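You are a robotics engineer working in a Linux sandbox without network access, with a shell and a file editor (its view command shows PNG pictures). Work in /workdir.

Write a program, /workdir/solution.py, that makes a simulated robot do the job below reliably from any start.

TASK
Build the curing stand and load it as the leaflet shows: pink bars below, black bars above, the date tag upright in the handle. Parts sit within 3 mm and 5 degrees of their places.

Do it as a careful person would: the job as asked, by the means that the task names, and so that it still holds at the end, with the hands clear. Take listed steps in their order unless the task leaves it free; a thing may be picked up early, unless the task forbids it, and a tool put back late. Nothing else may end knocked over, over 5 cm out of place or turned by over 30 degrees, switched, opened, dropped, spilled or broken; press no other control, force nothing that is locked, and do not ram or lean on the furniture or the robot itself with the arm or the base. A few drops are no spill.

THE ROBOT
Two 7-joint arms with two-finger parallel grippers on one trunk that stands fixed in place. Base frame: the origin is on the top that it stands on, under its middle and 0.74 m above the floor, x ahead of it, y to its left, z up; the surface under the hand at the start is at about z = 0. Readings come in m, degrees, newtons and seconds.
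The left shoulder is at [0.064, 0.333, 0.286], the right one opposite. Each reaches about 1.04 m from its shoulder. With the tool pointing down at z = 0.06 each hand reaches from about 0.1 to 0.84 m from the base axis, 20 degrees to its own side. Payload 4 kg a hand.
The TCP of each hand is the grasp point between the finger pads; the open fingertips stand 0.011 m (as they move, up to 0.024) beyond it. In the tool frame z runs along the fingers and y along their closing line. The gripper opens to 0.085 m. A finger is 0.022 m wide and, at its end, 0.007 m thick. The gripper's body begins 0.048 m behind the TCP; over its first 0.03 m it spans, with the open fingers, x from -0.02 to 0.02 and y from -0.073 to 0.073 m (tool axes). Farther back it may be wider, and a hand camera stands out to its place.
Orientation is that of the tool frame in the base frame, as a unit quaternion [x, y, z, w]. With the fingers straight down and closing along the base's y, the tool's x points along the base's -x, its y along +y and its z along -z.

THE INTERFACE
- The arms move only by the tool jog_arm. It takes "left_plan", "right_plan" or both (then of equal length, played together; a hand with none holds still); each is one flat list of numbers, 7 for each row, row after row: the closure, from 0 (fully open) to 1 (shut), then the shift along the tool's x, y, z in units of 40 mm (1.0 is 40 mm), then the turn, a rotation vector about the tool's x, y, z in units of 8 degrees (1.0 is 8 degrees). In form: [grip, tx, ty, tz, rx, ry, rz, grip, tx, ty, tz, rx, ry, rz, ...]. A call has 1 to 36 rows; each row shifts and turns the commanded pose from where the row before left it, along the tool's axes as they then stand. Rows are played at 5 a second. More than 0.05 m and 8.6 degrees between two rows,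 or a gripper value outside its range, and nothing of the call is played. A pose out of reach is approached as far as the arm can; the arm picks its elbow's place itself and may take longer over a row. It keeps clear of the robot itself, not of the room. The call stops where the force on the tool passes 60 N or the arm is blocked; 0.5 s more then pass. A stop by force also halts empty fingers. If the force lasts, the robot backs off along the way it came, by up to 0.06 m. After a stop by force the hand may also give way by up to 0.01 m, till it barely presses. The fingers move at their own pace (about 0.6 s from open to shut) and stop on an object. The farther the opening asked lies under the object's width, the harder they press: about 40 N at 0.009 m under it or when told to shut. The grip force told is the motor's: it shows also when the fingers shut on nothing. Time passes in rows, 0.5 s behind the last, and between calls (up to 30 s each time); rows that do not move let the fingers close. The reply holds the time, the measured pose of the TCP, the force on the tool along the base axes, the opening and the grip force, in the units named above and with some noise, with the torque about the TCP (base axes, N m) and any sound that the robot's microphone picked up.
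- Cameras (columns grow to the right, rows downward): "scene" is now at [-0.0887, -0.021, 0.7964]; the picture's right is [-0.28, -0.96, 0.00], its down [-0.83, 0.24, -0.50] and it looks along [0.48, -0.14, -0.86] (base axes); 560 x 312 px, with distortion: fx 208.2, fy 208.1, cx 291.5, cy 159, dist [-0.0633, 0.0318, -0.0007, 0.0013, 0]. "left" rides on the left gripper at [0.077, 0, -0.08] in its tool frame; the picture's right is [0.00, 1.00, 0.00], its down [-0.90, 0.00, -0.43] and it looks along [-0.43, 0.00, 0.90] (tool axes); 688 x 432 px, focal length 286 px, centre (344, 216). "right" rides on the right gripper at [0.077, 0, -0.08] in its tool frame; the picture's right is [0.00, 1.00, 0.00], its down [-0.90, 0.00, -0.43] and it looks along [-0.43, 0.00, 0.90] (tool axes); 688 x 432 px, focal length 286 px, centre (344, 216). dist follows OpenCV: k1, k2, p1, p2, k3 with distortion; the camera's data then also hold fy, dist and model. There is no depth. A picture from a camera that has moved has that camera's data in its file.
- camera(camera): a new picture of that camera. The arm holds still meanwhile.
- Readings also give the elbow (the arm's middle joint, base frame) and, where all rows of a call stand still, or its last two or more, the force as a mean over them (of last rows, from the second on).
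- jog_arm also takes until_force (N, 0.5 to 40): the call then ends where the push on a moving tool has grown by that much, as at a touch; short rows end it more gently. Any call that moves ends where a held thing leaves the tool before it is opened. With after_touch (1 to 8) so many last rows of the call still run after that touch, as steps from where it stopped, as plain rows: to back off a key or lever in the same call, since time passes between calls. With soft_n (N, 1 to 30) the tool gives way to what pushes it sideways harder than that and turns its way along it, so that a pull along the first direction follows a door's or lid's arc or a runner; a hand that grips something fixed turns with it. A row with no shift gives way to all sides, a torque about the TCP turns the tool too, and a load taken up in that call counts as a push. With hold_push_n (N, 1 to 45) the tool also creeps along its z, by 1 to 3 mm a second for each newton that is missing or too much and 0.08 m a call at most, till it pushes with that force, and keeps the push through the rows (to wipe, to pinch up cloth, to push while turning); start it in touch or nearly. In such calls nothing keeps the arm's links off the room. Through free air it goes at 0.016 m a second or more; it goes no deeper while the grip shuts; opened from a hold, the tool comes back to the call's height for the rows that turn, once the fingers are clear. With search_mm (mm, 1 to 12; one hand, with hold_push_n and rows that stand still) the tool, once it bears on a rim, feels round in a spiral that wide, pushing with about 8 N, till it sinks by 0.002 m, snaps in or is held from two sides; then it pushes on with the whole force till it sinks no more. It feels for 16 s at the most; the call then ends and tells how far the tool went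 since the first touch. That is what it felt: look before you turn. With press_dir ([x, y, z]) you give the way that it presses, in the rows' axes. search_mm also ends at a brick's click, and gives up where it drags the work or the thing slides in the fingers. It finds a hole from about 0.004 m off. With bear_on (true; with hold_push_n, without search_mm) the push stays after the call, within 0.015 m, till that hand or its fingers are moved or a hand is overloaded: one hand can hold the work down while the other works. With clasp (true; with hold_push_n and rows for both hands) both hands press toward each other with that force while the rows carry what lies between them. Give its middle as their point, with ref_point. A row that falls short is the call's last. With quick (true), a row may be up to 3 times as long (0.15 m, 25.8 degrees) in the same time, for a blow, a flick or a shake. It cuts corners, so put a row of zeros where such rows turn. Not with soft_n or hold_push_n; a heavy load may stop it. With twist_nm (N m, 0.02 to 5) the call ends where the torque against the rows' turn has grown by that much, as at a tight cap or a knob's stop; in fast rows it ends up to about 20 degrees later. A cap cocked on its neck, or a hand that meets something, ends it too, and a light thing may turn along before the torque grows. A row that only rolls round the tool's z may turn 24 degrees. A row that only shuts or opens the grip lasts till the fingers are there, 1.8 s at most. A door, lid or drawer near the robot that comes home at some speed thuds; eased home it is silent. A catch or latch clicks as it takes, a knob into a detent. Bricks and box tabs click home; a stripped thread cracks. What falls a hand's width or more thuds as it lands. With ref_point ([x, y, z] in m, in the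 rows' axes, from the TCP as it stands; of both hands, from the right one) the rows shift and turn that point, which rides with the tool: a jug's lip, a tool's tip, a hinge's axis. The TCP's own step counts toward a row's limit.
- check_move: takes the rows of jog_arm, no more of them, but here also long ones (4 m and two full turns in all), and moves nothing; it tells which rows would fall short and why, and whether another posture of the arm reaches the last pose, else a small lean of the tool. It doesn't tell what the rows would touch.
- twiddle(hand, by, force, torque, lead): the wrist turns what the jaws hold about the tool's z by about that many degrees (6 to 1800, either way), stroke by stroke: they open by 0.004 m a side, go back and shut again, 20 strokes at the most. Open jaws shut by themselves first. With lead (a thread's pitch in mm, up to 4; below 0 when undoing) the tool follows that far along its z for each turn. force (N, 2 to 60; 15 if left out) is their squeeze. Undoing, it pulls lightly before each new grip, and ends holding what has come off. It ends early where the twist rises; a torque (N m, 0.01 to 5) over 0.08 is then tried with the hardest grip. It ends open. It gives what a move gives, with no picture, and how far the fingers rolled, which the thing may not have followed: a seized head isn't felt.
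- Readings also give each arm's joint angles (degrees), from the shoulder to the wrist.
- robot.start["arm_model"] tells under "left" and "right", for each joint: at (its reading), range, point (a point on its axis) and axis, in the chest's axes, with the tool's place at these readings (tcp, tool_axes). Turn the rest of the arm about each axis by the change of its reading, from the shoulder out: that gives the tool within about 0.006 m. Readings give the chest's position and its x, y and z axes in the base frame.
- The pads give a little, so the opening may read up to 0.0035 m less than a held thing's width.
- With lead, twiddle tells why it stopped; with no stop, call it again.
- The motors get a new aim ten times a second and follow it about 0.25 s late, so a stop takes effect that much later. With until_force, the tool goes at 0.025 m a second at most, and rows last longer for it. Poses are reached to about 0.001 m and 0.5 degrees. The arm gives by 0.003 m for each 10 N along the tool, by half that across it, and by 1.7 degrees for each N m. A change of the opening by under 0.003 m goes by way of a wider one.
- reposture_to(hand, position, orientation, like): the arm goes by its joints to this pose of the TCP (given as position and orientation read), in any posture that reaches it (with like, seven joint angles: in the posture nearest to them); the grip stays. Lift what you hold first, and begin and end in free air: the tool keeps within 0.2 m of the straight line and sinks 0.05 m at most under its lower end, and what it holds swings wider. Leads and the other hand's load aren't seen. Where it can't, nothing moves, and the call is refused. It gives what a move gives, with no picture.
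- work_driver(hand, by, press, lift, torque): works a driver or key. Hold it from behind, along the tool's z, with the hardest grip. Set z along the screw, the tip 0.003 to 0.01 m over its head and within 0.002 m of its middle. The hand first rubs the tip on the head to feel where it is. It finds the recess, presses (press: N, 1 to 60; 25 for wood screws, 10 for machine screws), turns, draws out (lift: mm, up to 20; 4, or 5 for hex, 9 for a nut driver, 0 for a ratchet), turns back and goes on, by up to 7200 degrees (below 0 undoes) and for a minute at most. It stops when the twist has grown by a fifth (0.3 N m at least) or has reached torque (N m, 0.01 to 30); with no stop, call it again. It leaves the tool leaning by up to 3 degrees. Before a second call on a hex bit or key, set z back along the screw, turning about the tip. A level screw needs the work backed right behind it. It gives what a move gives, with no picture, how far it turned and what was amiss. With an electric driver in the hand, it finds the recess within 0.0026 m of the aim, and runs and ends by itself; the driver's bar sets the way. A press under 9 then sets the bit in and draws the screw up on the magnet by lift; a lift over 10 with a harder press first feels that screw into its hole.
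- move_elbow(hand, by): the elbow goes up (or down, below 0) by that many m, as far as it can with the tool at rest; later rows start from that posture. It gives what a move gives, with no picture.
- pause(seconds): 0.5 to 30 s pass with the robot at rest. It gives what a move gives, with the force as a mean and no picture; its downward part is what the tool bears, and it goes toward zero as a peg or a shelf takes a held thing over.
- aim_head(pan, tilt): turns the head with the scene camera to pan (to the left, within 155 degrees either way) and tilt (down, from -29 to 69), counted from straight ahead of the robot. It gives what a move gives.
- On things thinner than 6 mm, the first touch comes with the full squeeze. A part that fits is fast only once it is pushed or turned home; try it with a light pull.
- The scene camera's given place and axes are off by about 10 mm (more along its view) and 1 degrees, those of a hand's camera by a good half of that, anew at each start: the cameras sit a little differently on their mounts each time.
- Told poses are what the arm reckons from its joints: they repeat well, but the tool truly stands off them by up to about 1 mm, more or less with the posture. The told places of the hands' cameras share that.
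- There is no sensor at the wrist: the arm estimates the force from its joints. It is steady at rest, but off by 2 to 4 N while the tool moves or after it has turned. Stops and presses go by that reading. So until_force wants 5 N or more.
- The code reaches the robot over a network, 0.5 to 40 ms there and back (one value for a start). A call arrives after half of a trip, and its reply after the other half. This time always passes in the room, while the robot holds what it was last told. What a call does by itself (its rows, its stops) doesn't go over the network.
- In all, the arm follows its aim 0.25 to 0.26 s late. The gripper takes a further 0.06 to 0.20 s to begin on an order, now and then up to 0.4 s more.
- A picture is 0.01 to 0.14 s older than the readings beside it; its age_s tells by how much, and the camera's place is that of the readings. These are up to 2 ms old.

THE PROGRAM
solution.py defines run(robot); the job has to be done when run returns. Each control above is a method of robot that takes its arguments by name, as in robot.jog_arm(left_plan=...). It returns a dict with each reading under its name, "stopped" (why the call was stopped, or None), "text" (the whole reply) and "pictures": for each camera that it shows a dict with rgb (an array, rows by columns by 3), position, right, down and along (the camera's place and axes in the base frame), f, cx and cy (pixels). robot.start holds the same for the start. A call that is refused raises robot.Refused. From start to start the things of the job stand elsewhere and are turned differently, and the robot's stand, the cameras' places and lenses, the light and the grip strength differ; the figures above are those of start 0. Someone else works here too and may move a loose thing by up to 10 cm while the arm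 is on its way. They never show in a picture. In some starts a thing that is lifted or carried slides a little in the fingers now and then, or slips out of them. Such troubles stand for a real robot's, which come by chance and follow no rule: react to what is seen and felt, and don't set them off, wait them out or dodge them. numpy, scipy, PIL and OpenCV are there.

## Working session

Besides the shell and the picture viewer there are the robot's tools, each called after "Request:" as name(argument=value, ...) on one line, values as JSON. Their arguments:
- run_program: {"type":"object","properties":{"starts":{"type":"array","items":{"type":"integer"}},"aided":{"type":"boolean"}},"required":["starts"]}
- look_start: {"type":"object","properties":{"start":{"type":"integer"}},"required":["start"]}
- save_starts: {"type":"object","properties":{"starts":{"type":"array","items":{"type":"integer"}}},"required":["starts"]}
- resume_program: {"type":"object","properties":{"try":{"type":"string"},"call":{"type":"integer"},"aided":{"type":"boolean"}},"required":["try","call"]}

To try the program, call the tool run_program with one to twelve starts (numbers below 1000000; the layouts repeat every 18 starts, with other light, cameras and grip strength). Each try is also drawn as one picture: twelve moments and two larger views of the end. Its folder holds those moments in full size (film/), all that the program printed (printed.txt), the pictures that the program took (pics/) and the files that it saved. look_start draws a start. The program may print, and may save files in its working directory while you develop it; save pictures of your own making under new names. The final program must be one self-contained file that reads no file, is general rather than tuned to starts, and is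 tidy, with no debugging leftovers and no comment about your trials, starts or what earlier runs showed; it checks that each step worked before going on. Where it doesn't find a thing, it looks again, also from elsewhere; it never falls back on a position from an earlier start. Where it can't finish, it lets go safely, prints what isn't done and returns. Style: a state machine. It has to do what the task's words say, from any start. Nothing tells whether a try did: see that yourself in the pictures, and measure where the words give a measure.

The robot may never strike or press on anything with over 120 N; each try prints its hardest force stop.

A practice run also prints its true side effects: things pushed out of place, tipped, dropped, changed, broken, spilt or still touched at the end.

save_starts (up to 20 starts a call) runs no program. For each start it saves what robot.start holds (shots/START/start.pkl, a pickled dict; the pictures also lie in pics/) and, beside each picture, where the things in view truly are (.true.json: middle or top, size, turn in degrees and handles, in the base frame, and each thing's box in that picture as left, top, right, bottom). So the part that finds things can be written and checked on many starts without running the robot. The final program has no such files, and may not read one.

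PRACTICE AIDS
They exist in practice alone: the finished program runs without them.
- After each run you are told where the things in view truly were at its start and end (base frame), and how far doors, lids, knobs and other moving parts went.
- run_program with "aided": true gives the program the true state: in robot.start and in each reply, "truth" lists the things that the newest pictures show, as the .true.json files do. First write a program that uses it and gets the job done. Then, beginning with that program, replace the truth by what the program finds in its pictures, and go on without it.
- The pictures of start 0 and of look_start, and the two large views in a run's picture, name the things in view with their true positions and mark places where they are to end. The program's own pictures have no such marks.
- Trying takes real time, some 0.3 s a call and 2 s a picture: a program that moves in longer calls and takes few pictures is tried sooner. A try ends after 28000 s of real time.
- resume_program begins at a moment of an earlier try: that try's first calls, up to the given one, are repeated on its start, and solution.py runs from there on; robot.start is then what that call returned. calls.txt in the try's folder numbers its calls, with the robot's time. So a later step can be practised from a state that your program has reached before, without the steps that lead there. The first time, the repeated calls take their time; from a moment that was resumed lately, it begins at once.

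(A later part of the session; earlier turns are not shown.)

```bash
cd /workdir && cat src/05_parts.py
```

```text
# ------------------------------------------------------------------------------- the parts

@dataclass(eq=False)
class Grasp:
    """The tool's pose in a part's frame; `lean` is its angle off the part's upright axis."""
    tool: np.ndarray
    width: float
    lean: float
    cost: float


def grasps(width, spin, reach, leans, cost=0.0, offsets=(0.0,), backs=(0.0,), middle=0.0):
    """Grasps across `width`: the TCP lies on an ellipse, shifted sideways and drawn back."""
    return [Grasp(turn(z=spin) @ shift(reach[0] * np.sin(lean), 0, middle + reach[1] * np.cos(lean)) @ turn(y=lean)
                  @ shift(offset, 0, back) @ TOOL_DOWN, width, abs(lean),
                  cost + 1.5 * min(abs(lean), 0.8) + 25 * abs(offset) + 60 * back)
            for lean in DEG * np.unique([leans, np.negative(leans)]) for back in backs
            for offset in (offsets if abs(lean) < 35 * DEG else (0.0,))]


@dataclass(eq=False)
class Shape:
    """A kind of part.

    `rests` lists how it can lie about: the half size and the height of the outline that it
    shows from above, and the poses over the ground that have this outline.  `steepest` is the
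    greatest lean of a grasp with which it is put into its seat, and `push` the force for that.
    """
    name: str
    colour: str
    outline: object
    solids: np.ndarray
    rests: tuple = ()
    grasps: tuple = ()
    steepest: float = 31 * DEG
    push: float = 8.0
    symmetries: tuple = (np.eye(4), turn(z=np.pi))
    bright_top: bool = False

    def __post_init__(self):
        self.grasps = [grasp for grasp in self.grasps
                       if not overlap(place(grasp.tool, hand_points(grasp.width + 0.002)), 1.02 * self.solids)]

    @property
    def screens(self):
        return self.solids[1:] if self.bright_top else self.solids[:0]

    @cached_property
    def points(self):
        return np.vstack([skin(solid, 0.008) for solid in self.solids])

    @cached_property
    def core(self):
        return skin(0.7 * self.solids[0] + 0.3 * self.solids[0].mean(0), 0.012)


def fixed(outline):
    return lambda eye: outline


def lying_flat(half):
    return ((half[0] + half[2]) / 2,) * 2, 2 * half[1], [
        shift(z=half[1]) @ turn(z=k * np.pi / 2) @ turn(x=np.pi / 2) for k in range(4)]


def bar_shape(colour):
    standing = [shift(z=BAR_HALF[2]), shift(z=BAR_HALF[2]) @ turn(x=np.pi),
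                shift(z=BAR_HALF[0]) @ turn(y=np.pi / 2), shift(z=BAR_HALF[0]) @ turn(y=-np.pi / 2)]
    return Shape(
        f"{colour} bar", colour, fixed(bar_outline()), np.array([box(-BAR_HALF, BAR_HALF)]),
        ((BAR_HALF[:2], 2 * BAR_HALF[2] - WAVE_HEIGHT / 2, standing), lying_flat(BAR_HALF)),
        grasps(2 * BAR_HALF[1], 0, (0.028, 0.0345), (0, 15, 30, 45, 60, 90, 120, 135, 180),
               offsets=np.arange(-4, 5) * 0.006, backs=(0, 0.008))
        + grasps(2 * BAR_HALF[0], np.pi / 2, (0.010, 0.025), (0, 15, 30, 180), cost=1.0, backs=(0, 0.004))
        + [grasp for middle in (0.012, 0.0, 0.022, -0.012, 0.031, -0.022, -0.031) for grasp in grasps(
            2 * BAR_HALF[0], np.pi / 2, (0.010, 0), (45, 60, 75, 90, 105, 120, 135),
            cost=1.0 + 20 * abs(middle - 0.012), backs=(0.002,), middle=middle)])


POST_HALF = POST_BODY / 2 + PEG_LENGTH
PINK_BAR, BLACK_BAR = bar_shape("pink"), bar_shape("black")
POST = Shape(
    "post", "wood", post_outline,
    np.array([slab((0, 0), (POST_RADIUS,) * 2, -POST_BODY / 2, POST_BODY / 2),
              slab((0, 0), (PEG_RADIUS,) * 2, -POST_HALF, POST_HALF)]),
    (((POST_BODY / 2, POST_RADIUS), POST_RADIUS, [shift(z=POST_RADIUS) @ turn(y=np.pi / 2)]),),
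    grasps(2 * POST_RADIUS, 0, (0, 0), (0, 10, 20, 30, 40), middle=0.042)
    + grasps(2 * POST_RADIUS, 0, (0, 0), (45, 60, 75, 90), middle=0.025, backs=(0.018, 0.021, 0.024)),
    steepest=91 * DEG, push=14.0,
    symmetries=tuple(turn(x=end) @ turn(z=k * np.pi / 6) for end in (0, np.pi) for k in range(12)))
TAG = Shape(
    "date tag", "pale", fixed(tag_outline()), np.array([box(-TAG_HALF, TAG_HALF)]), (lying_flat(TAG_HALF),),
    grasps(2 * TAG_HALF[0], np.pi / 2, (0.011, 0.011), (0, 15, 30, 45, 60), middle=0.0125, backs=(0, 0.004)))
LOWER_DECK = Shape(
    "lower deck", "wood", fixed(deck_outline(False)), np.array([slab((0, 0), DECK_HALF, -LOWER_THICK, 0)]),
    bright_top=True)
UPPER_DECK = Shape(
    "upper deck", "pale", fixed(deck_outline(True)),
    np.array([slab((0, 0), DECK_HALF, -UPPER_THICK, 0), slab((0, 0), HANDLE_HALF, 0, HANDLE_TOP)]),
    ((DECK_HALF, UPPER_THICK, [shift(z=UPPER_THICK)]),),
    grasps(2 * HANDLE_HALF[1], 0, (0.02, 0.0), (0, 15, 30), middle=0.032), push=14.0, bright_top=True)
LEAFLET = Shape(
    "leaflet", "pale", fixed(leaflet_outline()),
    np.array([box((k / 20 * LEAFLET_LEAN, -LEAFLET_HALF_WIDTH, 0), (0.2, LEAFLET_HALF_WIDTH, (k + 1) / 20 * LEAFLET_TOP))
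              for k in range(20)]))


def fixture_solids(site, leaflet):
    """Board, cradle, racks, leaflet and wall, and the robot's own columns."""
    solids = [slab(BOARD_MIDDLE, BOARD_HALF, 0, BOARD_TOP), slab((0, 0), DECK_HALF, 0, LOWER_TOP),
              slab((0, 0), np.add(DECK_HALF, 0.012), 0, CRADLE_TOP), slab(TAG_RACK, TAG_RACK_HALF, 0, TAG_RACK_TOP),
              box((TABLE_X[1], -1, 0), (TABLE_X[1] + 0.3, 1, 1))]
    solids += [slab(rack, POST_RACK_HALF, 0, RACK_TOP) for rack in POST_RACKS]
    return carry(site, np.array(solids)) + carry(leaflet, LEAFLET.solids) + [slab(*column) for column in ROBOT_COLUMNS]


def calibrate(views, site):
    """The camera's mount and the site frame that make all views of the lower deck agree."""
    guess, spread = site @ shift(z=LOWER_TOP), (0.012, 0.012, 0.004, 0.015, 0.015, 0.03)
    scales = (1, 0.6, 0.35, 0.2, 0.1)
    guess = best_of(fit(LOWER_DECK, guess @ shift(*offset), spread, views[:1], scales=scales)
                    for offset in product((-0.02, 0, 0.02), repeat=2)).pose
    marks = LOWER_DECK.outline(UP)[::5, 0]
    sightings = []
    for view in views:
        found = fit(LOWER_DECK, guess, spread, [view], scales=scales)
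        if found.support > 0.65 and found.count > 110:
            pixels = view.project(place(found.pose, marks))
            seen = view.read(view.free, pixels) > 0
            sightings.append((view, marks[seen], pixels[seen]))
    if len(sightings) < 3:
        raise Setback("the lower deck does not show well enough")

    def unpack(x):
        return CAMERA_MOUNT @ nudge(np.eye(4), x[:6]), shift(x[6], x[7]) @ turn(z=x[8])

    def misses(x):
        mount, frame = unpack(x)
        return np.concatenate([100 * x[:6], *[
            (view.project(place(view.pose @ inv(view.tool @ mount) @ frame @ shift(z=LOWER_TOP), points)) - pixels).ravel()
            for view, points, pixels in sightings]])

    result = least_squares(misses, np.r_[np.zeros(6), guess[:2, 3], heading(guess)], x_scale=0.01, loss="soft_l1")
    if np.median(np.abs(result.fun)) > 1.0:
        raise Setback("the views of the lower deck do not agree")
    return unpack(result.x)


def propose(shape, views, ground, low, high):
    """Likely poses of a part between two corners, best first: level outlines of its size and colour."""
    cell = 0.002
    xs, ys = np.arange(low[0], high[0], cell), np.arange(low[1], high[1], cell)
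    floor = np.c_[grid(xs, ys), ground.height(grid(xs, ys), 0.01)].reshape(len(xs), -1, 3)
    proposals = []
    for half, height, poses in shape.rests:
        edges = sum(view.edge_plan(floor + height * UP) for view in views)
        edges = cv2.GaussianBlur(edges, (0, 0), 1.2)[::2, ::2]
        cosine, sine = np.moveaxis(edges[..., :2] / (edges[..., 2:] + 0.15), -1, 0)
        colours = sum(view.colour_plan(floor[::2, ::2] + min(height, 0.025) * UP, shape.colour) for view in views)
        colour = colours[..., 0] / (colours[..., 1] + 0.15)
        reach = int(norm(half) / cell / 2) + 2
        offsets = 2 * cell * np.arange(-reach, reach + 1)
        yaws = np.arange(0, np.pi / (2 if half[0] == half[1] else 1), 0.005 / max(half))
        scores = []
        for yaw in yaws:
            local = (grid(offsets, offsets) @ turn(z=yaw)[:2, :2]).reshape(len(offsets), -1, 2)
            within = np.abs(local) < half
            inside = within.all(-1) / within.all(-1).sum()
            aligned = np.cos(2 * yaw) * cosine + np.sin(2 * yaw) * sine
            outline = 1.0
            for axis, side in product((0, 1), (1, -1)):
                line = np.exp(-0.5 * ((local[..., axis] - side * half[axis]) / 0.0025) ** 2) * within[..., 1 - axis]
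                response = cv2.filter2D(aligned, -1, (1 - 2 * axis) * line / line.sum())
                outline *= (np.maximum(response, 0) + 0.02) ** (0.5 * half[1 - axis] / sum(half))
            waves = np.maximum(cv2.filter2D(aligned, -1, inside), 0) if height > BAR_HALF[2] else 0
            scores.append((outline + 0.7 * waves) * cv2.filter2D(colour, -1, inside))
        best, turns = np.max(scores, 0), np.argmax(scores, 0)
        best *= floor[::2, ::2, 2] < 0.16
        for row, column in zip(*np.nonzero((best == cv2.dilate(best, np.ones((7, 7)))) & (best > 0.02))):
            base = shift(*floor[2 * row, 2 * column]) @ turn(z=yaws[turns[row, column]])
            proposals.append((best[row, column], [base @ pose for pose in poses]))
    return sorted(proposals, key=lambda proposal: -proposal[0])


def visible_share(shape, pose, view, solids):
    points = place(pose, shape.points[::3])
    return np.mean((view.read(view.free, view.project(points)) > 0) & ~hidden(view.pose[:3, 3], points, solids))


def colour_share(shape, pose, views, solids):
    """How much of a part's visible inside has its colour."""
    points = place(pose, shape.core)
    shares = []
    for view in views:
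        pixels = view.project(points)
        seen = (view.read(view.free, pixels) > 0) & ~hidden(view.pose[:3, 3], points, solids)
        shares.append(view.read(view.likeness(shape.colour), pixels[seen]))
    shares = np.concatenate(shares)
    return shares.mean() if len(shares) else 0.0


def facing(views, point, count=6):
    """The nearest of the views that have a point in the picture."""
    views = [view for view in views if view.read(view.free, view.project(point))]
    return sorted(views, key=lambda view: norm(view.pose[:3, 3] - point))[:count]


def measure(shape, guesses, spread, views, solids):
    """The best fit from several guesses, its support lessened where the colour is amiss."""
    views = facing(views, guesses[0][:3, 3])
    if not views:
        return Fit(guesses[0])
    found = best_of(fit(shape, guess, spread, views, solids) for guess in guesses)
    found.support *= min(1.0, colour_share(shape, found.pose, views, solids) / 0.4)
    return found


# ------------------------------------------------------------------------------- the world

SURE, DOUBTFUL = 0.52, 0.40
ROUGH, CLOSE = (0.005, 0.005, 0.004, 0.06, 0.06, 0.1), (0.003, 0.003, 0.0015, 0.02, 0.02, 0.04)
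IN_HAND, DECK_PLAY = (0.004, 0.0004, 0.004, 0.008, 0.07, 0.008), (0.0015, 0.0015, 0.001, 0.004, 0.004, 0.008)


@dataclass(eq=False)
class Part:
    """A part, where it was last seen, and the seat of the stand that it sits in."""
    shape: Shape
    pose: np.ndarray
    lost: bool = True
    seat: object = None


@dataclass(eq=False)
class Seat:
    """A place for a part, in the frame of a deck; the part sinks `depth` into it."""
    shape: Shape
    host: Part
    offset: np.ndarray
    depth: float

    @property
    def pose(self):
        return self.host.pose @ self.offset

    def miss(self, pose):
        """Distance and angle by which a part at this pose is off the seat."""
        if self.shape is POST:
            return norm(pose[:3, 3] - self.pose[:3, 3]), np.arccos(min(1.0, abs(pose[:3, 2] @ self.pose[:3, 2])))
        return min((gap(pose @ symmetry, self.pose) for symmetry in self.shape.symmetries), key=lambda miss: miss[1])

    def holds(self, pose):
        distance, angle = self.miss(pose)
        return distance < 0.0029 and angle < 3 * DEG


class World:
    """What is known of the fixture and the parts."""

    def __init__(self, site, views=()):
        self.site, self.leaflet = site, site @ shift(LEAFLET_FOOT)
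        if views:
            found = best_of(fit(LEAFLET, self.leaflet @ shift(y=y), (0.004, 0.01, 0.001, 0.003, 0.003, 0.02), views)
                            for y in (0, 0.025, -0.025))
            self.leaflet = found.pose if found.support > 0.3 else self.leaflet
        self.fixtures = fixture_solids(site, self.leaflet)
        self.lower, self.upper = Part(LOWER_DECK, site @ shift(z=LOWER_TOP), False), Part(UPPER_DECK, site)
        self.parts = [self.upper, *[Part(shape, site) for shape in (TAG, *4 * (POST, PINK_BAR, BLACK_BAR))]]
        lower, upper, sunk = self.lower, self.upper, BAR_HALF[2] - POCKET_DEPTH
        self.seats = [
            *[Seat(PINK_BAR, lower, shift(0, y, sunk), POCKET_DEPTH) for y in POCKETS],
            *[Seat(POST, lower, shift(*hole, POST_BODY / 2), PEG_LENGTH) for hole in HOLES],
            Seat(UPPER_DECK, lower, shift(z=POST_BODY + UPPER_THICK), PEG_LENGTH),
            *[Seat(BLACK_BAR, upper, shift(0, y, sunk), POCKET_DEPTH) for y in POCKETS],
            Seat(TAG, upper, shift(z=HANDLE_TOP - SLOT_DEPTH + TAG_HALF[2]), SLOT_DEPTH)]
        self.racks = [
            *[Seat(POST, lower, shift(x, y + side * POST_PITCH / 2, RACK_TOP + POST_BODY / 2 - LOWER_TOP), PEG_LENGTH)
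              for x, y in POST_RACKS for side in (1, -1)],
            Seat(TAG, lower, shift(*TAG_RACK, TAG_RACK_FLOOR + TAG_HALF[2] - LOWER_TOP) @ turn(z=np.pi / 2),
                 TAG_RACK_TOP - TAG_RACK_FLOOR)]
        corners = place(site, box((TABLE_X[0], TABLE_Y[0], 0), (TABLE_X[1], TABLE_Y[1], 0)))
        self.table = corners.min(0), corners.max(0)

    def known(self, without=()):
        return [part for part in self.parts if not part.lost and part not in without]

    def part_solids(self, without=()):
        return [solid for part in self.known(without) for solid in carry(part.pose, part.shape.solids)]

    def solids(self, without=()):
        return self.fixtures + self.part_solids(without)

    def screens(self, part, without=()):
        """The solids that may hide a part's edges."""
        return (self.part_solids if part is self.lower else self.solids)([part, *without])

    def lost(self):
        return [part for part in self.parts if part.lost]

    def empty_seats(self):
        return [seat for seat in self.seats if all(part.seat is not seat for part in self.parts)]

    def settle(self, part, pose):
        """Note where a part was seen, and whether it sits in a seat whose turn has come."""
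        part.pose, part.lost, part.seat = pose, False, None
        seats = [seat for seat in self.empty_seats() if seat.shape is part.shape
                 and (seat.host is self.lower or self.upper.seat)]
        part.seat = next((seat for seat in seats if seat.holds(pose)), None)

    def locate(self, views, around=None, within=0.2):
        """Look for the lost parts: in the racks and seats, then anywhere (or around a point)."""
        low, high = self.table
        if around is not None:
            low, high = np.maximum(low, around - within), np.minimum(high, around + within)
        for shape in (UPPER_DECK, POST, TAG, PINK_BAR, BLACK_BAR):
            wanted = [part for part in self.lost() if part.shape is shape]
            for guesses, spread in self.candidates(shape, views, low, high) if wanted else ():
                solids = self.solids()
                if overlap(place(guesses[0], shape.core), solids) > 0.4:
                    continue
                found = measure(shape, guesses, spread, views, solids)
                if found.support > SURE and found.count > 25 and overlap(place(found.pose, shape.core), solids) < 0.3:
                    part = min(wanted, key=lambda part: norm(part.pose[:3, 3] - found.pose[:3, 3]))
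                    self.settle(part, found.pose)
                    wanted.remove(part)
                if not wanted:
                    break

    def candidates(self, shape, views, low, high):
        for seat in self.racks + self.empty_seats():
            if seat.shape is shape and not seat.host.lost and (seat.host is self.lower or self.upper.seat):
                if shape is not UPPER_DECK or sum(part.shape is POST and bool(part.seat) for part in self.parts) == 4:
                    yield [seat.pose], CLOSE
        plate = [] if self.upper.lost else carry(self.upper.pose, UPPER_DECK.solids[:1])
        for _, guesses in propose(shape, views, Relief(self.fixtures[:2] + plate), low, high)[:24]:
            yield guesses, ROUGH

    def uncovered(self, parts):
        """Those of the parts that are not shut in under the upper deck."""
        return [part for part in parts if part is self.upper
                or not (self.upper.seat and part.seat and part.seat.host is self.lower)]

    def showing(self, part, views, share):
        """The near views in which at least this share of a part can be seen."""
        solids = self.screens(part)
        return [view for view in facing(views, part.pose[:3, 3]) if norm(part.pose[:3, 3] - view.pose[:3, 3]) < 0.5
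                and visible_share(part.shape, part.pose, view, solids) > share]

    def refresh(self, views, parts):
        """Check those of the parts that new pictures show well, and follow the ones that have moved."""
        for part in self.uncovered(parts):
            showing = self.showing(part, views, 0.6)
            if showing:
                found = measure(part.shape, [part.pose], CLOSE, showing, self.screens(part))
                if found.support < DOUBTFUL:
                    part.lost, part.seat = True, None
                elif found.support > SURE and gap(found.pose, part.pose)[0] > 0.004:
                    self.settle(part, found.pose)

    def audit(self, views):
        """Measure the decks and all that is on the stand anew; a part may have caught on a rim."""
        for deck in (self.lower, self.upper):
            found = fit(deck.shape, deck.pose, DECK_PLAY, facing(views, deck.pose[:3, 3]), self.screens(deck))
            if found.support > SURE and not (deck is self.lower and self.upper.seat):
                deck.pose = found.pose
        loaded = any(part.seat and part.seat.host is self.upper for part in self.parts)
        for part in self.uncovered(self.known([self.upper] if loaded else [])):
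            if (np.abs((inv(self.site) @ part.pose)[:2, 3]) < DECK_HALF).all():
                tilts = [part.pose @ turn(y=angle) for angle in (0, 5 * DEG, -5 * DEG)]
                found = measure(part.shape, tilts, ROUGH, views, self.screens(part))
                part.lost, part.seat = True, None
                if found.support > DOUBTFUL:
                    self.settle(part, found.pose)
```

```bash
cd /workdir && cat src/06_arm.py
```

```text
# ------------------------------------------------------------------------------- the arms

PARKING, HEADROOM = 60 * DEG, 0.016


class Relief:
    """A height map of everything that a hand has to stay out of."""

    CELL, LOW, SHAPE = 0.002, np.array([-0.3, -1.0]), (650, 1000)
    MARGINS = (0.002, 0.004, 0.006, 0.010, 0.016)

    def __init__(self, solids):
        self.grown = {0: np.zeros(self.SHAPE, np.float32)}
        for corners in sorted(solids, key=lambda corners: corners[:, 2].max()):
            cells = np.round((corners[:, :2] - self.LOW) / self.CELL)[:, ::-1].astype(np.int32)
            cv2.fillConvexPoly(self.grown[0], cv2.convexHull(cells), float(corners[:, 2].max()))

    def height(self, points, margin=0.0):
        """The greatest height within `margin` of each point."""
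        cells = round(margin / self.CELL)
        if cells not in self.grown:
            disc = cv2.getStructuringElement(cv2.MORPH_ELLIPSE, (2 * cells + 1,) * 2)
            self.grown[cells] = cv2.dilate(self.grown[0], disc)
        return View.read(self.grown[cells], ((points[..., :2] - self.LOW) / self.CELL)[..., ::-1])

    def distance(self, points, level):
        """How far each point is from the nearest thing that stands higher than `level`."""
        cells = cv2.distanceTransform((self.grown[0] < level).astype(np.uint8), cv2.DIST_L2, 5)
        return self.CELL * View.read(cells, ((points[..., :2] - self.LOW) / self.CELL)[..., ::-1])

    def clear(self, points, margin, above=0.001):
        return (points[..., 2] - self.height(points, margin)).min(-1) >= above

    def rise(self, points, margin):
        """How far each set of points has to go up to travel safely."""
        return np.maximum((self.height(points, margin) - points[..., 2]).max(-1) + HEADROOM, 0.0)

    def room(self, points):
        """The widest of the margins that each set of points keeps."""
        room, keeps = np.zeros(len(points)), np.ones(len(points), bool)
        for margin in self.MARGINS:
            keeps[keeps] = self.clear(points[keeps], margin)
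            room[keeps] = margin
        return room


class Arm:
    """One arm with its gripper and camera."""

    def __init__(self, robot, side, readings):
        self.robot, self.side, self.readings = robot, side, readings
        self.outward = 1 if side == "left" else -1
        model = robot.start["arm_model"][side]
        base, shoulder, _, elbow, _, wrist, _ = np.array(model["point"]) + readings["chest position"]
        self.shoulder = np.r_[base[:2], shoulder[2]]
        tcp = np.add(model["tcp"], readings["chest position"])
        self.links = norm(elbow - shoulder), norm(wrist - elbow), norm(tcp - wrist)
        self.aim = self.tool()
        self.closure = 0.0
        self.mount, self.picture = CAMERA_MOUNT, None

    def sense(self, name):
        return np.array(self.readings[f"{self.side}_{name}"], float)

    def tool(self):
        return make_pose(Rotation.from_quat(self.sense("orientation")).as_matrix(), self.sense("position"))

    def width(self):
        return float(self.sense("grip_width"))

    def look(self):
        picture = self.picture = self.robot.camera(camera=self.side)["pictures"][self.side]
        tool = make_pose((camera_pose(picture) @ inv(CAMERA_MOUNT))[:3, :3], self.sense("position"))
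        return View(picture, tool @ self.mount, tool, self.width())

    # kinematics, with the elbow up

    def posture(self, tools):
        """Joint angles for tool poses, each counted about its link's forward axis."""
        upper, fore, hand = self.links
        wrist = tools[..., :3, 3] - hand * tools[..., :3, 2] - self.shoulder
        azimuth = np.arctan2(wrist[..., 1], wrist[..., 0])
        bend = np.arccos(np.clip(((wrist ** 2).sum(-1) - upper ** 2 - fore ** 2) / (2 * upper * fore), -1, 1))
        lean = (np.arctan2(norm(wrist[..., :2], axis=-1), wrist[..., 2])
                - np.arctan2(fore * np.sin(bend), upper + fore * np.cos(bend)))
        forearm = Rotation.from_euler("ZY", np.stack([azimuth, lean + bend], -1)).as_matrix()
        rest = np.swapaxes(forearm, -1, -2) @ tools[..., :3, :3] @ np.diag([-1.0, -1.0, 1.0])
        return np.stack([azimuth, lean, 0 * lean, bend, np.arctan2(rest[..., 1, 2], rest[..., 0, 2]),
                         np.arccos(np.clip(rest[..., 2, 2], -1, 1)),
                         np.arctan2(rest[..., 2, 1], -rest[..., 2, 0])], -1)

    def slack(self, tools):
        """How far the joints stay from where they get into trouble; below 0 is out of reach."""
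        azimuth, lean, _, bend, swing, pitch, roll = np.moveaxis(self.posture(tools), -1, 0) / DEG
        return DEG * np.min([125 - np.abs(azimuth), 95 - lean, bend - 18, 143.5 - bend, 125 - np.abs(swing),
                             pitch - 14, 114 - pitch, 150 - np.abs(roll)], 0)

    def stiffness(self, tools):
        """Above 0 where the upper arm stands so upright that the elbow may wander off sideways."""
        return np.maximum(1 - self.posture(tools)[..., 1] / (12 * DEG), 0)

    def leaned(self, tool):
        """A camera station, swung outward about the ground under it till the upper arm leans forward."""
        ground = shift(*tool[:2, 3])
        axis = np.cross(UP, unit((tool[:3, 3] - self.shoulder) * (1, 1, 0)))
        tools = np.array([ground @ turn(*angle * axis) @ inv(ground) @ tool for angle in span(0, 24 * DEG, 3 * DEG)])
        return tools[np.argmin(self.stiffness(tools) + 10 * (self.slack(tools) < 0))]

    def forearm_points(self, tools):
        """Points along the underside of the forearm."""
        azimuth, lean = np.moveaxis(self.posture(tools)[..., :2], -1, 0)
        elbow = self.shoulder + self.links[0] * np.stack(
            [np.sin(lean) * np.cos(azimuth), np.sin(lean) * np.sin(azimuth), np.cos(lean)], -1)
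        wrist = tools[..., :3, 3] - self.links[2] * tools[..., :3, 2]
        return wrist[..., None, :] + np.linspace(0, 1, 12)[:, None] * (elbow - wrist)[..., None, :] - 0.06 * UP

    def polar(self, tool):
        """A tool pose as azimuth, radius and height about the shoulder, tilt and roll."""
        x, y = tool[:2, 3] - self.shoulder[:2]
        azimuth = np.arctan2(y, x)
        local = turn(z=-azimuth) @ tool
        axis = np.cross(-UP, local[:3, 2])
        tilt = unit(axis) * np.arctan2(norm(axis), -local[2, 2])
        return np.array([azimuth, np.hypot(x, y), tool[2, 3], *tilt[:2], heading(turn(*-tilt) @ local)])

    def from_polar(self, azimuth, radius, height, tilt_x, tilt_y, roll):
        return (shift(*self.shoulder[:2]) @ turn(z=azimuth) @ shift(radius, 0, height)
                @ turn(tilt_x, tilt_y) @ turn(z=roll) @ TOOL_DOWN)

    def route(self, start, goal, relief, points, margin):
        """The lowest row of tool poses over the relief from above the start to above the goal; or None."""
        first, last = self.polar(start), self.polar(goal)
        change = np.abs(last - first)
        count = int(max(change[0] * max(first[1], last[1]) / 0.02, change[1] / 0.02,
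                        (change[0] + norm(change[3:])) / (5 * DEG))) + 2
        shares = np.linspace(0, 1, count)
        ramps = 0.02 * np.maximum(np.abs(np.subtract.outer(range(count), range(count))) - 1, 0)
        routes, least_slack = [], min(self.slack(start), 0) - 2 * DEG
        for pull in (0.0, 0.06, -0.06, 0.12, -0.12, 0.2):
            knots = first + shares[:, None] * (last - first)
            knots[:, 1] -= pull * np.sin(np.pi * shares) * min(1.0, 2 * change[0])
            tools = np.array([self.from_polar(*knot) for knot in knots])
            needs = (knots[:, 2] + relief.rise(place(tools, points), margin) - ramps).max(1)
            heights = np.minimum(np.maximum.accumulate(needs), np.maximum.accumulate(needs[::-1])[::-1])
            for extra in (0.0, 0.05, 0.1):
                tools[:, 2, 3] = heights + extra
                if (heights.max() + extra < 0.5 and self.slack(tools).min() > least_slack
                        and relief.clear(self.forearm_points(tools), 0.05).all()):
                    cost = heights.mean() + extra + 0.3 * abs(pull) + 0.2 * self.stiffness(tools).mean()
                    routes.append((cost, list(tools)))
                    break
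        return min(routes, key=lambda route: route[0])[1] if routes else None

    # motion

    def rows(self, legs, stride=0.04):
        """Rows of jog_arm along lists of poses, none longer than `stride`, with a halt after each."""
        rows, previous = [], self.aim
        for leg in legs:
            knots = [previous, *leg]
            costs = [max(np.divide(gap(a, b), (stride, 8 * DEG))) + 1e-9 for a, b in zip(knots, knots[1:])]
            marks = np.r_[0, np.cumsum(costs)]
            for mark in np.linspace(0, marks[-1], int(marks[-1]) + 2)[1:] if marks[-1] > 1e-4 else ():
                k = min(np.searchsorted(marks, mark), len(costs)) - 1
                pose = nudge(knots[k], min((mark - marks[k]) / costs[k], 1.0) * step_between(knots[k], knots[k + 1]))
                step = step_between(np.eye(4), inv(previous) @ pose)
                rows.append([self.closure, *step[:3] / 0.04, *step[3:] / (8 * DEG)])
                previous = pose
            rows += self.still(1)
        return rows

    def jog(self, rows, **options):
        """Play rows; returns why they were stopped, or None."""
        for first in range(0, len(rows), 36):
            batch = rows[first:first + 36]
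            reply = self.robot.jog_arm(**{f"{self.side}_plan": [float(v) for v in np.ravel(batch)]}, **options)
            self.readings.update(reply)
            if reply["stopped"]:
                self.aim = self.tool()
                return reply["stopped"]
            for row in np.array(batch):
                self.aim = self.aim @ shift(*0.04 * row[1:4]) @ turn(*8 * DEG * row[4:])
        return None

    def still(self, count=2):
        return [[self.closure, 0, 0, 0, 0, 0, 0]] * count

    def follow(self, *legs, stride=0.04):
        """Move along lists of poses through free air and make sure of having arrived."""
        goal = legs[-1][-1]
        for _ in range(3):
            stopped = self.jog(self.rows(legs, stride) + self.still(1))
            if stopped:
                raise Setback(f"the {self.side} arm was stopped: {stopped}")
            distance, angle = gap(self.tool(), goal)
            if distance < 0.003 and angle < 1.2 * DEG:
                return
            self.aim, legs = self.tool(), [[goal]]
        raise Setback(f"the {self.side} arm fell short by {1000 * distance:.0f} mm, {angle / DEG:.0f} degrees")

    def lower(self, goal, stride, force, halts=()):
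        """Go down to a goal until the tool is pushed back; returns why it stopped, or None.

        At the halts, heights over the goal, the tool's offset from its aim is read and made up for.
        The arm ignores steps under a millimetre, so that trim goes with the next step down.
        """
        offsets = [step_between(self.aim, self.tool())]
        for height in (*halts, 0.0):
            end = nudge(shift(z=height) @ goal, -np.mean(offsets[-3:], 0))
            first = shift(z=max(self.aim[2, 3] - 0.002 - end[2, 3], 0.0)) @ end
            stopped = self.jog(self.rows([[first, end]], stride), until_force=force)
            if stopped:
                return stopped
            offsets.append(step_between(self.aim, self.tool()))
        return None

    def set_opening(self, opening):
        self.closure = float(np.clip(1 - opening / FULL_OPENING, 0, 1))
        self.jog(self.still(3))

    def reposture(self, tool):
        """Go to a tool pose by the joints, and end with the elbow up."""
        like = self.posture(tool) / DEG * np.array([-1, 1, 1, 1, 1, 1, 1])
        like[::2] *= self.outward
        self.readings.update(self.robot.reposture_to(
            hand=self.side, position=tool[:3, 3].tolist(),
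            orientation=Rotation.from_matrix(tool[:3, :3]).as_quat().tolist(), like=like.tolist()))
        self.aim = self.tool()

    def raise_elbow(self):
        """Undo the sideways drift of the elbow that comes with turning the hand."""
        _, lean, swivel = self.sense("joint angles")[:3]
        if abs(swivel) > 35 and lean > 12:
            self.readings.update(self.robot.move_elbow(hand=self.side, by=0.2))

    def tangled(self):
        """Whether the elbow has wandered so far that the arm no longer moves as planned."""
        _, lean, swivel = self.sense("joint angles")[:3]
        return lean < 0 or abs(swivel) > 60

    def withdraw(self):
        """Draw the hand back, high over the table, to where the arm can change its posture."""
        raised = self.aim = self.tool()
        raised = shift(z=max(0.33 - raised[2, 3], 0.0)) @ raised
        nearer = shift(x=min(0.42 - raised[0, 3], 0.0)) @ raised
        self.jog(self.rows([[raised, nearer, make_pose(raised[:3, :3], (0.38, 0.36 * self.outward, 0.38))]]))
        if self.tool()[2, 3] < 0.3:
            raise Setback(f"the {self.side} hand does not come up")

    def home(self):
        return self.from_polar(PARKING * self.outward, 0.42, 0.33, 0, 0, 0)

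    def parked_solids(self):
        """The space that the arm takes up at home."""
        return carry(shift(*self.shoulder[:2]) @ turn(z=PARKING * self.outward),
                     np.array([box((-0.06, -0.06, 0), (0.4, 0.06, 1.0)), box((0.33, -0.09, 0), (0.53, 0.09, 1.0))]))
```

```bash
cd /workdir && cat src/07_plan.py
```

```text
# ------------------------------------------------------------------------------- planning

@dataclass(eq=False)
class Move:
    """One arm takes a part at `start` with a grasp and puts it into a seat."""
    cost: float
    arm: Arm
    grasp: Grasp
    start: np.ndarray
    seat: Seat = None


def tight_opening(grasp):
    return round(min(grasp.width + 0.008, FULL_OPENING), 4)


def awkwardness(arm, tools, grasp, relief, doubt=1.0):
    """For each tool pose, a cost for little room and strained joints; infinite if it won't do."""
    slack = np.minimum(arm.slack(tools), arm.slack(shift(z=0.08) @ tools))
    costs = np.where((slack > 0) & (tools[:, 2, 2] < 0.02), 1.5 * np.exp(-np.abs(slack) / (5 * DEG)), np.inf)
    fine = np.isfinite(costs)
    if fine.any():
        tools, opening = tools[fine], tight_opening(grasp)
        room = relief.room(hand_in_place(tools, opening))
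        room *= relief.clear(place(tools, skin(finger_solids(grasp.width)[0], 0.02)), 0, 0.0005)
        room *= relief.clear(arm.forearm_points(tools), 0.05)
        costs[fine] += np.where(room > 0, doubt * np.interp(room, relief.MARGINS, (4, 1.4, 0.6, 0.2, 0)), np.inf)
        costs[fine] += 7 * np.maximum(norm(tools[:, :2, 3] - arm.shoulder[:2], axis=1) - 0.52, 0)
        costs[fine] += 0.25 * arm.stiffness(shift(z=0.1) @ tools)
    return costs


class Planner:
    """Chooses arm, grasp and seat for one part, by way of a spot to regrasp it if need be."""

    def __init__(self, world, arms, part, failures):
        self.world, self.arms, self.part, self.shape, self.failures = world, arms, part, part.shape, failures
        self.solids = world.solids([part])
        self.reliefs = {arm: Relief(self.solids + other.parked_solids()) for arm, other in zip(arms, arms[::-1])}

    def picks(self, pose):
        """The ways to take the part at a pose, one for each arm and grasp, cheapest first."""
        if self.shape is POST and abs(pose[2, 2]) < 0.95:
            level = unit(np.cross(UP, pose[:3, 2]))
            pose = make_pose(np.c_[np.cross(level, pose[:3, 2]), level, pose[:3, 2]], pose[:3, 3])
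        starts, moves = pose @ np.array(self.shape.symmetries), []
        for arm, grasp in product(self.arms, self.shape.grasps):
            tools = starts @ grasp.tool
            costs = awkwardness(arm, tools, grasp, self.reliefs[arm]) + 10 * np.abs(tools[:, 2, 1]) ** 2
            if np.isfinite(costs.min()):
                cost = costs.min() + grasp.cost + 1.5 * self.failures[self.part, arm, grasp]
                moves.append(Move(cost, arm, grasp, starts[costs.argmin()]))
        return sorted(moves, key=lambda move: move.cost)

    def deliveries(self, picks, seats, blind=0.0):
        """For each seat that can be reached, the cheapest move to it; cheapest first."""
        goals = np.array([seat.pose for seat in seats])
        costs, chosen = np.full(len(seats), np.inf), [None] * len(seats)
        for pick in picks:
            tools = goals @ pick.grasp.tool
            totals = pick.cost + awkwardness(pick.arm, tools, pick.grasp, self.reliefs[pick.arm], 0.15 if seats[0].depth else 1)
            for k in np.nonzero(totals < costs)[0]:
                total = totals[k] + (blind and blind * self.blindness(tools[k], seats[k]))
                if total < costs[k]:
                    costs[k], chosen[k] = total, Move(total, pick.arm, pick.grasp, pick.start, seats[k])
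        return sorted(filter(None, chosen), key=lambda move: move.cost)

    def blindness(self, tool, seat):
        """The share of the part that other things hide from the camera just before it goes in."""
        raised = shift(z=seat.depth + 0.008)
        eye = (raised @ tool @ CAMERA_MOUNT)[:3, 3]
        return hidden(eye, place(raised @ seat.pose, self.shape.points[::5]), self.solids).mean()

    def variants(self, seats):
        """The seats that nothing lies on, in every way round that keeps the part's top up."""
        relief = Relief(self.solids)
        return [Seat(seat.shape, seat.host, seat.offset @ symmetry, seat.depth) for seat in seats
                if relief.clear(place(shift(z=seat.depth + 0.003) @ seat.pose, self.shape.points), 0)
                for symmetry in self.shape.symmetries if symmetry[2, 2] > 0]

    def spots(self, rest):
        """Seats on open, even ground, for the part in one of its resting poses."""
        world, relief = self.world, Relief(self.solids)
        local = grid(span(-0.32, 0.08, 0.02), span(-0.52, 0.52, 0.02))
        off_edge = (np.abs(local - BOARD_MIDDLE) - BOARD_HALF).max(1)
        radius = norm(place(rest, self.shape.points)[:, :2], axis=1).max()
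        points = place(world.site, np.c_[local, BOARD_TOP * (off_edge < 0)])
        room = relief.distance(points, BOARD_TOP + 0.002) - radius
        reach = np.min([np.abs(norm(points[:, :2] - arm.shoulder[:2], axis=1) - 0.42) for arm in self.arms], 0)
        merit = np.where((np.abs(off_edge) > radius) & (room > 0.012), np.minimum(room, 0.07) - 0.25 * reach, -np.inf)
        seats = []
        for _ in range(10):
            if np.isfinite(merit.max()):
                point = points[merit.argmax()]
                merit[norm(points - point, axis=1) < 0.09] = -np.inf
                seats += [Seat(self.shape, world.lower, inv(world.lower.pose) @ shift(*point) @ turn(z=yaw) @ rest, 0.0)
                          for yaw in np.arange(12) * np.pi / 6]
        return seats

    def plan(self, pose, seats, stages=0):
        """The first move on the way to one of the seats, with so many regrasps; or None."""
        picks = self.picks(pose)
        if stages == 0:
            picks = [pick for pick in picks if pick.grasp.lean < self.shape.steepest]
            moves = self.deliveries(picks[:24], seats, blind=3.0) if seats else []
            return moves[0] if moves else None
        moves = []
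        for stations in self.stations(upright=stages == 1):
            moves += self.deliveries(picks, stations) if stations else []
        tried = Counter()
        for move in sorted(moves, key=lambda move: move.cost):
            attitude = tuple(np.round(move.seat.pose[:3, :3], 1).ravel())
            tried[attitude] += 1
            if tried[attitude] <= 2 and self.plan(move.seat.pose, seats, stages - 1):
                return move
        return None

    def stations(self, upright):
        """Groups of places where the part can be let go of and taken anew."""
        racks = self.variants([rack for rack in self.world.racks if rack.shape is self.shape])
        first, last = self.shape.rests[0][2][0], self.shape.rests[-1][2][0]
        if upright:
            return [racks if self.shape in (POST, TAG) else self.spots(first)]
        return [self.spots(last), self.spots(last @ turn(z=np.pi))]
```

```bash
cd /workdir && cat src/08_job.py
```

```text
# ------------------------------------------------------------------------------- the job

class State(Enum):
    PREPARE = auto()
    SURVEY = auto()
    SEARCH = auto()
    CHOOSE = auto()
    APPROACH = auto()
    GRASP = auto()
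    CARRY = auto()
    ALIGN = auto()
    INSERT = auto()
    RELEASE = auto()
    CHECK = auto()
    INSPECT = auto()
    RECOVER = auto()
    REROUTE = auto()
    FINISH = auto()
    DONE = auto()


# Camera stations of the left arm in the site frame: x, y, z and heading; the right arm mirrors them.
OVERVIEWS = ((-0.06, 0.52, 0.36, 45), (0.07, 0.38, 0.36, 0), (-0.02, 0.30, 0.36, -90), (-0.12, 0.20, 0.36, 0))
CLOSE_UPS = ((-0.01, 0.0, 0.20, 0), (-0.03, 0.01, 0.20, -90), (-0.03, 0.04, 0.20, 70))
SQUEEZE = 0.011
# Where to feel for an opening that a part has missed, along and across the fingers.
FEELERS = ((0, 0), (0, 0), (-0.0011, 0), (0.0011, 0), (0, 0.001), (0, -0.001), (-0.0024, 0), (0.0024, 0))
MOST_SETBACKS, MOST_SEARCHES = 30, 6


class Job:
    """The state machine.  Each state is a method that returns the next state."""

    def __init__(self, robot):
        self.robot, self.readings = robot, dict(robot.start)
        self.arms = [Arm(robot, side, self.readings) for side in ("left", "right")]
        self.arm = self.world = self.part = self.move = self.held = self.goal = None
        self.failures = Counter()
        self.setbacks = self.searches = self.misses = self.reroutes = 0
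        self.surveyed = False

    def run(self, state=State.PREPARE):
        while state is not State.DONE:
            try:
                state = getattr(self, state.name.lower())()
            except (Setback, self.robot.Refused) as setback:
                print(f"{state.name.lower()}: {setback}")
                self.setbacks += 1
                if state is State.FINISH:
                    return
                state = State.RECOVER if self.setbacks < MOST_SETBACKS else State.FINISH

    # moving about

    def airspace(self):
        """What the working hand travels above; a blanket covers parts that may have been moved."""
        other = self.arms[self.arm is self.arms[0]]
        blanket = box((TABLE_X[0], TABLE_Y[0], 0), (TABLE_X[1], TABLE_Y[1], 0.15 if self.world.lost() else 0.095))
        solids = self.world.solids([self.part] if self.held is not None else [])
        return Relief(solids + other.parked_solids() + [place(self.world.site, blanket)])

    def load(self):
        """Points on the hand and on what it holds, in the tool frame; an empty hand may open and shut."""
        if self.held is None:
            return np.vstack([hand_points(FULL_OPENING), hand_points(0.012)[hand_points(0.012)[:, 2] > -0.02]])
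        return np.vstack([hand_points(self.move.grasp.width), place(self.held, self.part.shape.points)])

    def above(self, tool, relief, margin):
        """The lowest pose at or straight above a tool pose that is clear of the relief."""
        return shift(z=relief.rise(place(tool, self.load()), margin)) @ tool

    def way(self, goal):
        """Legs that lead straight up, across to above the goal, and down as far as the air is surely free."""
        relief = self.airspace()
        for margin in (0.016, 0.008, 0.002):
            across = self.arm.route(self.arm.aim, goal, relief, self.load(), margin)
            if across:
                return across[:1], across[1:], [self.above(goal, relief, margin)]
        return None

    def travel(self, goal):
        legs = self.way(goal)
        if not legs:
            raise Setback(f"the {self.arm.side} arm finds no way")
        self.arm.follow(*legs)
        self.arm.raise_elbow()
        self.mind_grip()

    def park(self):
        self.travel(self.arm.home())
        if self.arm.tangled():
            self.arm.reposture(self.arm.home())

    def use(self, arm):
        """Park the working arm unless it is this one."""
        if self.arm not in (None, arm):
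            self.park()
        self.arm = arm

    def gripping(self):
        width = self.move.grasp.width
        return abs(self.arm.width() - width) < min(0.005, 0.6 * width)

    def mind_grip(self):
        if self.held is not None and not self.gripping():
            raise Setback(f"the {self.part.shape.name} has slipped out of the fingers")

    # looking

    def look_from(self, stations, sway=0.0, lift=0.0):
        """Pictures from stations in the site frame, all turned by `sway` and raised by `lift`."""
        side = self.arm.outward
        return self.look_with([self.world.site @ shift(x, side * y, z + lift) @ turn(z=side * yaw * DEG + sway) @ TOOL_DOWN
                               for x, y, z, yaw in stations])

    def look_around(self, point, sway):
        """Pictures of the ground about a point, from two sides."""
        azimuth, radius = self.arm.polar(shift(*point) @ TOOL_DOWN)[:2]
        azimuth, radius = np.clip(azimuth, -100 * DEG, 100 * DEG), np.clip(radius, 0.25, 0.58)
        return self.look_with([self.arm.from_polar(azimuth, radius, 0.25, 0, 0, roll + sway) for roll in (-1.1, 1.1)])

    def look_with(self, tools):
        """Pictures with the tool at those of the poses that the arm can get to."""
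        views = []
        for tool in map(self.arm.leaned, tools):
            if self.way(tool):
                self.travel(tool)
                views.append(self.arm.look())
        return views

    def look_at(self, tool, pose):
        """A picture of the part at a pose, with open fingers, from above and behind a grasp."""
        arm, relief, solids = self.arm, self.airspace(), self.world.screens(self.part)

        def merit(station):
            view = View(arm.picture, station @ arm.mount, station)
            return (min(visible_share(self.part.shape, pose, view, solids), 0.8) - 2 * norm(station[:3, 3] - tool[:3, 3])
                    - (arm.slack(station) < 0))

        self.travel(max((self.above(shift(z=0.045) @ tool @ shift(z=-back), relief, 0.002)
                         for back in (0, 0.04, 0.08, 0.12)), key=merit))
        if arm.closure:
            arm.set_opening(FULL_OPENING)
        return arm.look()

    def measure_host(self, view, pose):
        """Measure the deck of the present seat anew, beside the part at a pose."""
        host = self.move.seat.host
        solids = self.world.screens(host, [self.part]) + carry(pose, self.part.shape.solids)
        found = fit(host.shape, host.pose, DECK_PLAY, [view], solids)
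        if found.support > SURE and found.count > 40:
            host.pose = found.pose

    def measure_held(self, view):
        """Measure how the part sits in the fingers; returns whether it shows well enough."""
        shape, solids = self.part.shape, self.world.screens(self.part)

        def best_from(*guesses):
            return best_of(fit(shape, view.tool @ held, IN_HAND, [view], solids, view.tool[:3, :3]) for held in guesses)

        found = best_from(self.held, inv(self.move.grasp.tool))
        if found.support < SURE:
            slid = best_from(*[shift(x, 0, z) @ turn(y=tilt) @ self.held
                               for x, z, tilt in product((-0.008, 0.008), (-0.002, 0.01), (-0.15, 0, 0.15))])
            found = slid if slid.support > max(SURE, found.support + 0.1) else found
        if found.support > DOUBTFUL:
            self.held = inv(view.tool) @ found.pose
        return found.support > DOUBTFUL or found.count < 25

    def sight(self):
        """The tool pose that seats the held part, from one picture of both the part and the deck."""
        view = self.arm.look()
        self.measure_held(view)
        self.measure_host(view, view.tool @ self.held)
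        return self.move.seat.pose @ inv(self.held)

    # states

    def prepare(self):
        for arm in self.arms:
            arm.withdraw()
        for arm in self.arms:
            arm.reposture(arm.home())
        for pan, tilt in ((0, 62), (20, 55), (-20, 55)):
            self.robot.aim_head(pan=pan, tilt=tilt)
            picture = self.robot.camera(camera="scene")["pictures"]["scene"]
            score, site = find_site(View(picture, camera_pose(picture)))
            if score > 0.7:
                self.world = World(site)
                return State.SURVEY
        raise Setback("the board with the lower deck is not in sight")

    def survey(self):
        views = []
        for arm in self.arms:
            self.use(arm)
            sway = 0.3 * np.sin(2 * self.setbacks)
            overviews, close_ups = self.look_from(OVERVIEWS, sway), self.look_from(CLOSE_UPS, sway)
            arm.mount, site = calibrate(close_ups + overviews, self.world.site)
            views += [view.remounted(arm.mount) for view in overviews + close_ups]
            self.world = World(site, views)
        self.world.locate(views)
        self.surveyed = True
        return State.CHOOSE

    def search(self):
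        """Look for the lost parts: where the first was last seen, then all over the table."""
        world, views = self.world, []
        spot, sway = world.lost()[0].pose[:3, 3], 0.7 * np.sin(2 * self.searches)
        self.searches += 1
        near, far = sorted(self.arms, key=lambda arm: abs(norm(arm.shoulder[:2] - spot[:2]) - 0.38) + 0.1 * (arm is not self.arm))
        for arm, close in ((near, True), (near, False), (far, False)):
            if world.lost():
                self.use(arm)
                seen = self.look_around(spot, sway) if close else self.look_from(OVERVIEWS, sway)
                world.refresh(seen, world.known())
                views += seen
                world.locate(views)
        return State.CHOOSE

    def choose(self):
        world, self.move = self.world, None
        if not world.empty_seats():
            return State.FINISH
        shape = world.empty_seats()[0].shape
        seats = [seat for seat in world.empty_seats() if seat.shape is shape]
        loose = [part for part in world.known() if part.shape is shape and not part.seat]
        if world.lost() and self.searches < (2 if loose else MOST_SEARCHES):
            return State.SEARCH
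        planners = [Planner(world, self.arms, part, self.failures) for part in loose]
        for stages in range(3):
            plans = [(planner.plan(planner.part.pose, planner.variants(seats), stages), planner.part) for planner in planners]
            plans = [(move, part) for move, part in plans if move]
            if plans:
                self.move, self.part = min(plans, key=lambda plan: plan[0].cost + 0.7 * (plan[0].arm is not self.arm))
                return State.APPROACH
        print(f"found no way to take a {shape.name}")
        return State.FINISH

    def approach(self):
        world, part, move = self.world, self.part, self.move
        self.use(move.arm)
        view = self.look_at(move.start @ move.grasp.tool, move.start)
        found = measure(part.shape, [move.start], CLOSE, [view], world.screens(part))
        if found.support < SURE:
            raise Setback(f"the {part.shape.name} is not where it was")
        distance, angle = gap(move.start, found.pose)
        part.pose = move.start = found.pose
        world.refresh([view], [other for other in world.known([part]) if not other.seat])
        if world.lost() and self.searches < 2 or distance > 0.004 or angle > 4 * DEG:
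            return State.CHOOSE
        return State.GRASP

    def grasp(self):
        arm, part, move = self.arm, self.part, self.move
        tool, relief = move.start @ move.grasp.tool, Relief(self.world.solids([part]))
        opening = max((round(min(tight_opening(move.grasp) + extra, FULL_OPENING), 4) for extra in (0, 0.004, 0.008, 0.014)),
                      key=lambda width: min(relief.room(hand_in_place(tool[None], width))[0], 0.006) + 0.3 * width)
        self.travel(tool)
        arm.set_opening(opening)
        tips = place(tool, np.vstack(finger_solids(opening)))[:, 2].min()
        arm.follow([shift(z=max(place(move.start, part.shape.points)[:, 2].max() - tips, 0.0) + 0.008) @ tool], stride=0.02)
        if arm.lower(tool, 0.005, 12):
            raise Setback(f"the fingers met something on their way to the {part.shape.name}")
        arm.set_opening(move.grasp.width - SQUEEZE)
        self.held, part.seat, self.reroutes = inv(move.grasp.tool), None, 0
        if not self.gripping() or not (self.measure_held(arm.look()) or self.failures[part] > 1):
            arm.set_opening(opening)
            raise Setback(f"the fingers did not get hold of the {part.shape.name}")
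        arm.follow([shift(z=0.03) @ arm.aim], stride=0.008)
        self.mind_grip()
        return State.CARRY

    def carry(self):
        seat = self.move.seat
        self.travel(shift(z=seat.depth + 0.025) @ seat.pose @ inv(self.held))
        self.misses = 0
        return State.ALIGN

    def align(self):
        arm, seat = self.arm, self.move.seat
        goal = self.sight()
        if not np.isfinite(awkwardness(arm, goal[None], self.move.grasp, Relief(self.world.solids([self.part])))[0]):
            raise Setback(f"the {self.part.shape.name} has slid too far in the fingers")
        near = shift(z=seat.depth + 0.012) @ goal
        arm.follow([make_pose(near[:3, :3], np.r_[near[:2, 3], arm.aim[2, 3]])], [near], stride=0.02)
        self.mind_grip()
        goal = self.sight()
        along, across = FEELERS[self.misses]
        self.goal = shift(*along * np.cross(goal[:3, 1], UP) + across * goal[:3, 1]) @ goal
        return State.INSERT

    def insert(self):
        arm, seat, push = self.arm, self.move.seat, self.part.shape.push
        beyond = 0.002 + 0.0003 * push
        halts = beyond + seat.depth + np.array([0.008, 0.005, 0.002] if seat.depth else [0.005])
        arm.lower(shift(z=-beyond) @ self.goal, 0.0025, push, halts)
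        self.mind_grip()
        if arm.tool()[2, 3] - self.goal[2, 3] < 0.003:
            view = arm.look()
            self.measure_held(view)
            if not seat.depth or seat.holds(view.tool @ self.held):
                return State.RELEASE
        arm.follow([shift(z=seat.depth + 0.02) @ self.goal], stride=0.008)
        self.misses += 1
        if self.misses == (len(FEELERS) if seat.depth else 2):
            raise Setback(f"the {self.part.shape.name} does not go into its place")
        return State.ALIGN

    def release(self):
        arm, part, move = self.arm, self.part, self.move
        arm.set_opening(tight_opening(move.grasp))
        self.held, part.pose = None, move.seat.pose
        arm.follow([shift(z=0.04) @ arm.aim], stride=0.01)
        return State.CHECK

    def check(self):
        world, part = self.world, self.part
        view = self.look_at(part.pose @ self.move.grasp.tool, part.pose)
        self.measure_host(view, part.pose)
        found = measure(part.shape, [self.move.seat.pose], CLOSE, [view], world.screens(part))
        if found.support < SURE:
            raise Setback(f"the {part.shape.name} is not where it was put")
        world.settle(part, found.pose)
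        world.refresh([view], world.known([part]))
        self.searches = 0
        more_to_come = any(seat.shape is part.shape for seat in world.empty_seats())
        return State.CHOOSE if more_to_come and (part.seat or not self.move.seat.depth) else State.INSPECT

    def inspect(self):
        """Look the stand over from several sides; what does not sit right is put in anew."""
        self.move = None
        self.world.audit(self.look_from(CLOSE_UPS, lift=0.11 if self.world.upper.pose[2, 3] > POST_BODY else 0.02))
        return State.CHOOSE

    def recover(self):
        if self.world is None:
            return State.PREPARE
        arm, part, move = self.arm, self.part, self.move
        if move:
            self.failures.update([part, (part, move.arm, move.grasp)])
            if self.held is not None and not self.gripping():
                part.pose, self.held = arm.tool() @ self.held, None
            if self.held is None:
                part.lost, part.seat, self.move, self.searches = True, None, None, 0
        arm.aim = arm.tool()
        arm.follow([self.above(arm.aim, self.airspace(), 0.002)], stride=0.02)
        if arm.tangled():
            arm.withdraw()
            arm.reposture(arm.home())
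        if self.held is not None:
            return State.REROUTE
        arm.set_opening(FULL_OPENING)
        return State.CHOOSE if self.surveyed else State.SURVEY

    def reroute(self):
        """Find another place for the part in the hand: a seat at first, then somewhere to take it anew."""
        world, part, move = self.world, self.part, self.move
        self.reroutes += 1
        planner = Planner(world, self.arms, part, self.failures)
        pick = Move(0.0, move.arm, Grasp(inv(self.held), move.grasp.width, move.grasp.lean, 0.0), move.start)
        groups = [*planner.stations(upright=True), *planner.stations(upright=False)]
        if self.reroutes == 1 and part.shape is world.empty_seats()[0].shape:
            groups.insert(0, planner.variants([seat for seat in world.empty_seats() if seat.shape is part.shape]))
        for seats in groups if self.reroutes < 4 else ():
            seats = [seat for seat in seats if self.reroutes == 1 or gap(seat.pose, move.seat.pose)[0] > 0.03]
            moves = planner.deliveries([pick], seats) if seats else []
            if moves:
                self.move = moves[0]
                return State.CARRY
        self.put_down()
        raise Setback(f"had to put the {part.shape.name} down")

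    def put_down(self):
        """Lower the held part onto open ground, or else where the hand is, and let go of it."""
        arm, part = self.arm, self.part
        spots = Planner(self.world, self.arms, part, self.failures).spots(part.shape.rests[-1][2][0])[::12]
        for spot in sorted(spots, key=lambda spot: norm(spot.pose[:3, 3] - arm.aim[:3, 3])):
            goal = shift(*(spot.pose - arm.aim @ self.held)[:2, 3]) @ arm.aim
            if self.way(goal):
                self.travel(goal)
                break
        arm.lower(shift(z=-0.005 - place(arm.aim, self.load())[:, 2].min()) @ arm.aim, 0.004, 8)
        arm.set_opening(tight_opening(self.move.grasp))

    def finish(self):
        if self.held is not None and self.gripping():
            self.put_down()
        self.held = None
        missing = Counter(seat.shape.name for seat in self.world.empty_seats()) if self.world else {}
        print("not in place: " + ", ".join(f"{count} x {name}" for name, count in missing.items()) if missing else "done")
        if self.arm:
            self.park()
        return State.DONE


def run(robot):
    Job(robot).run()
```

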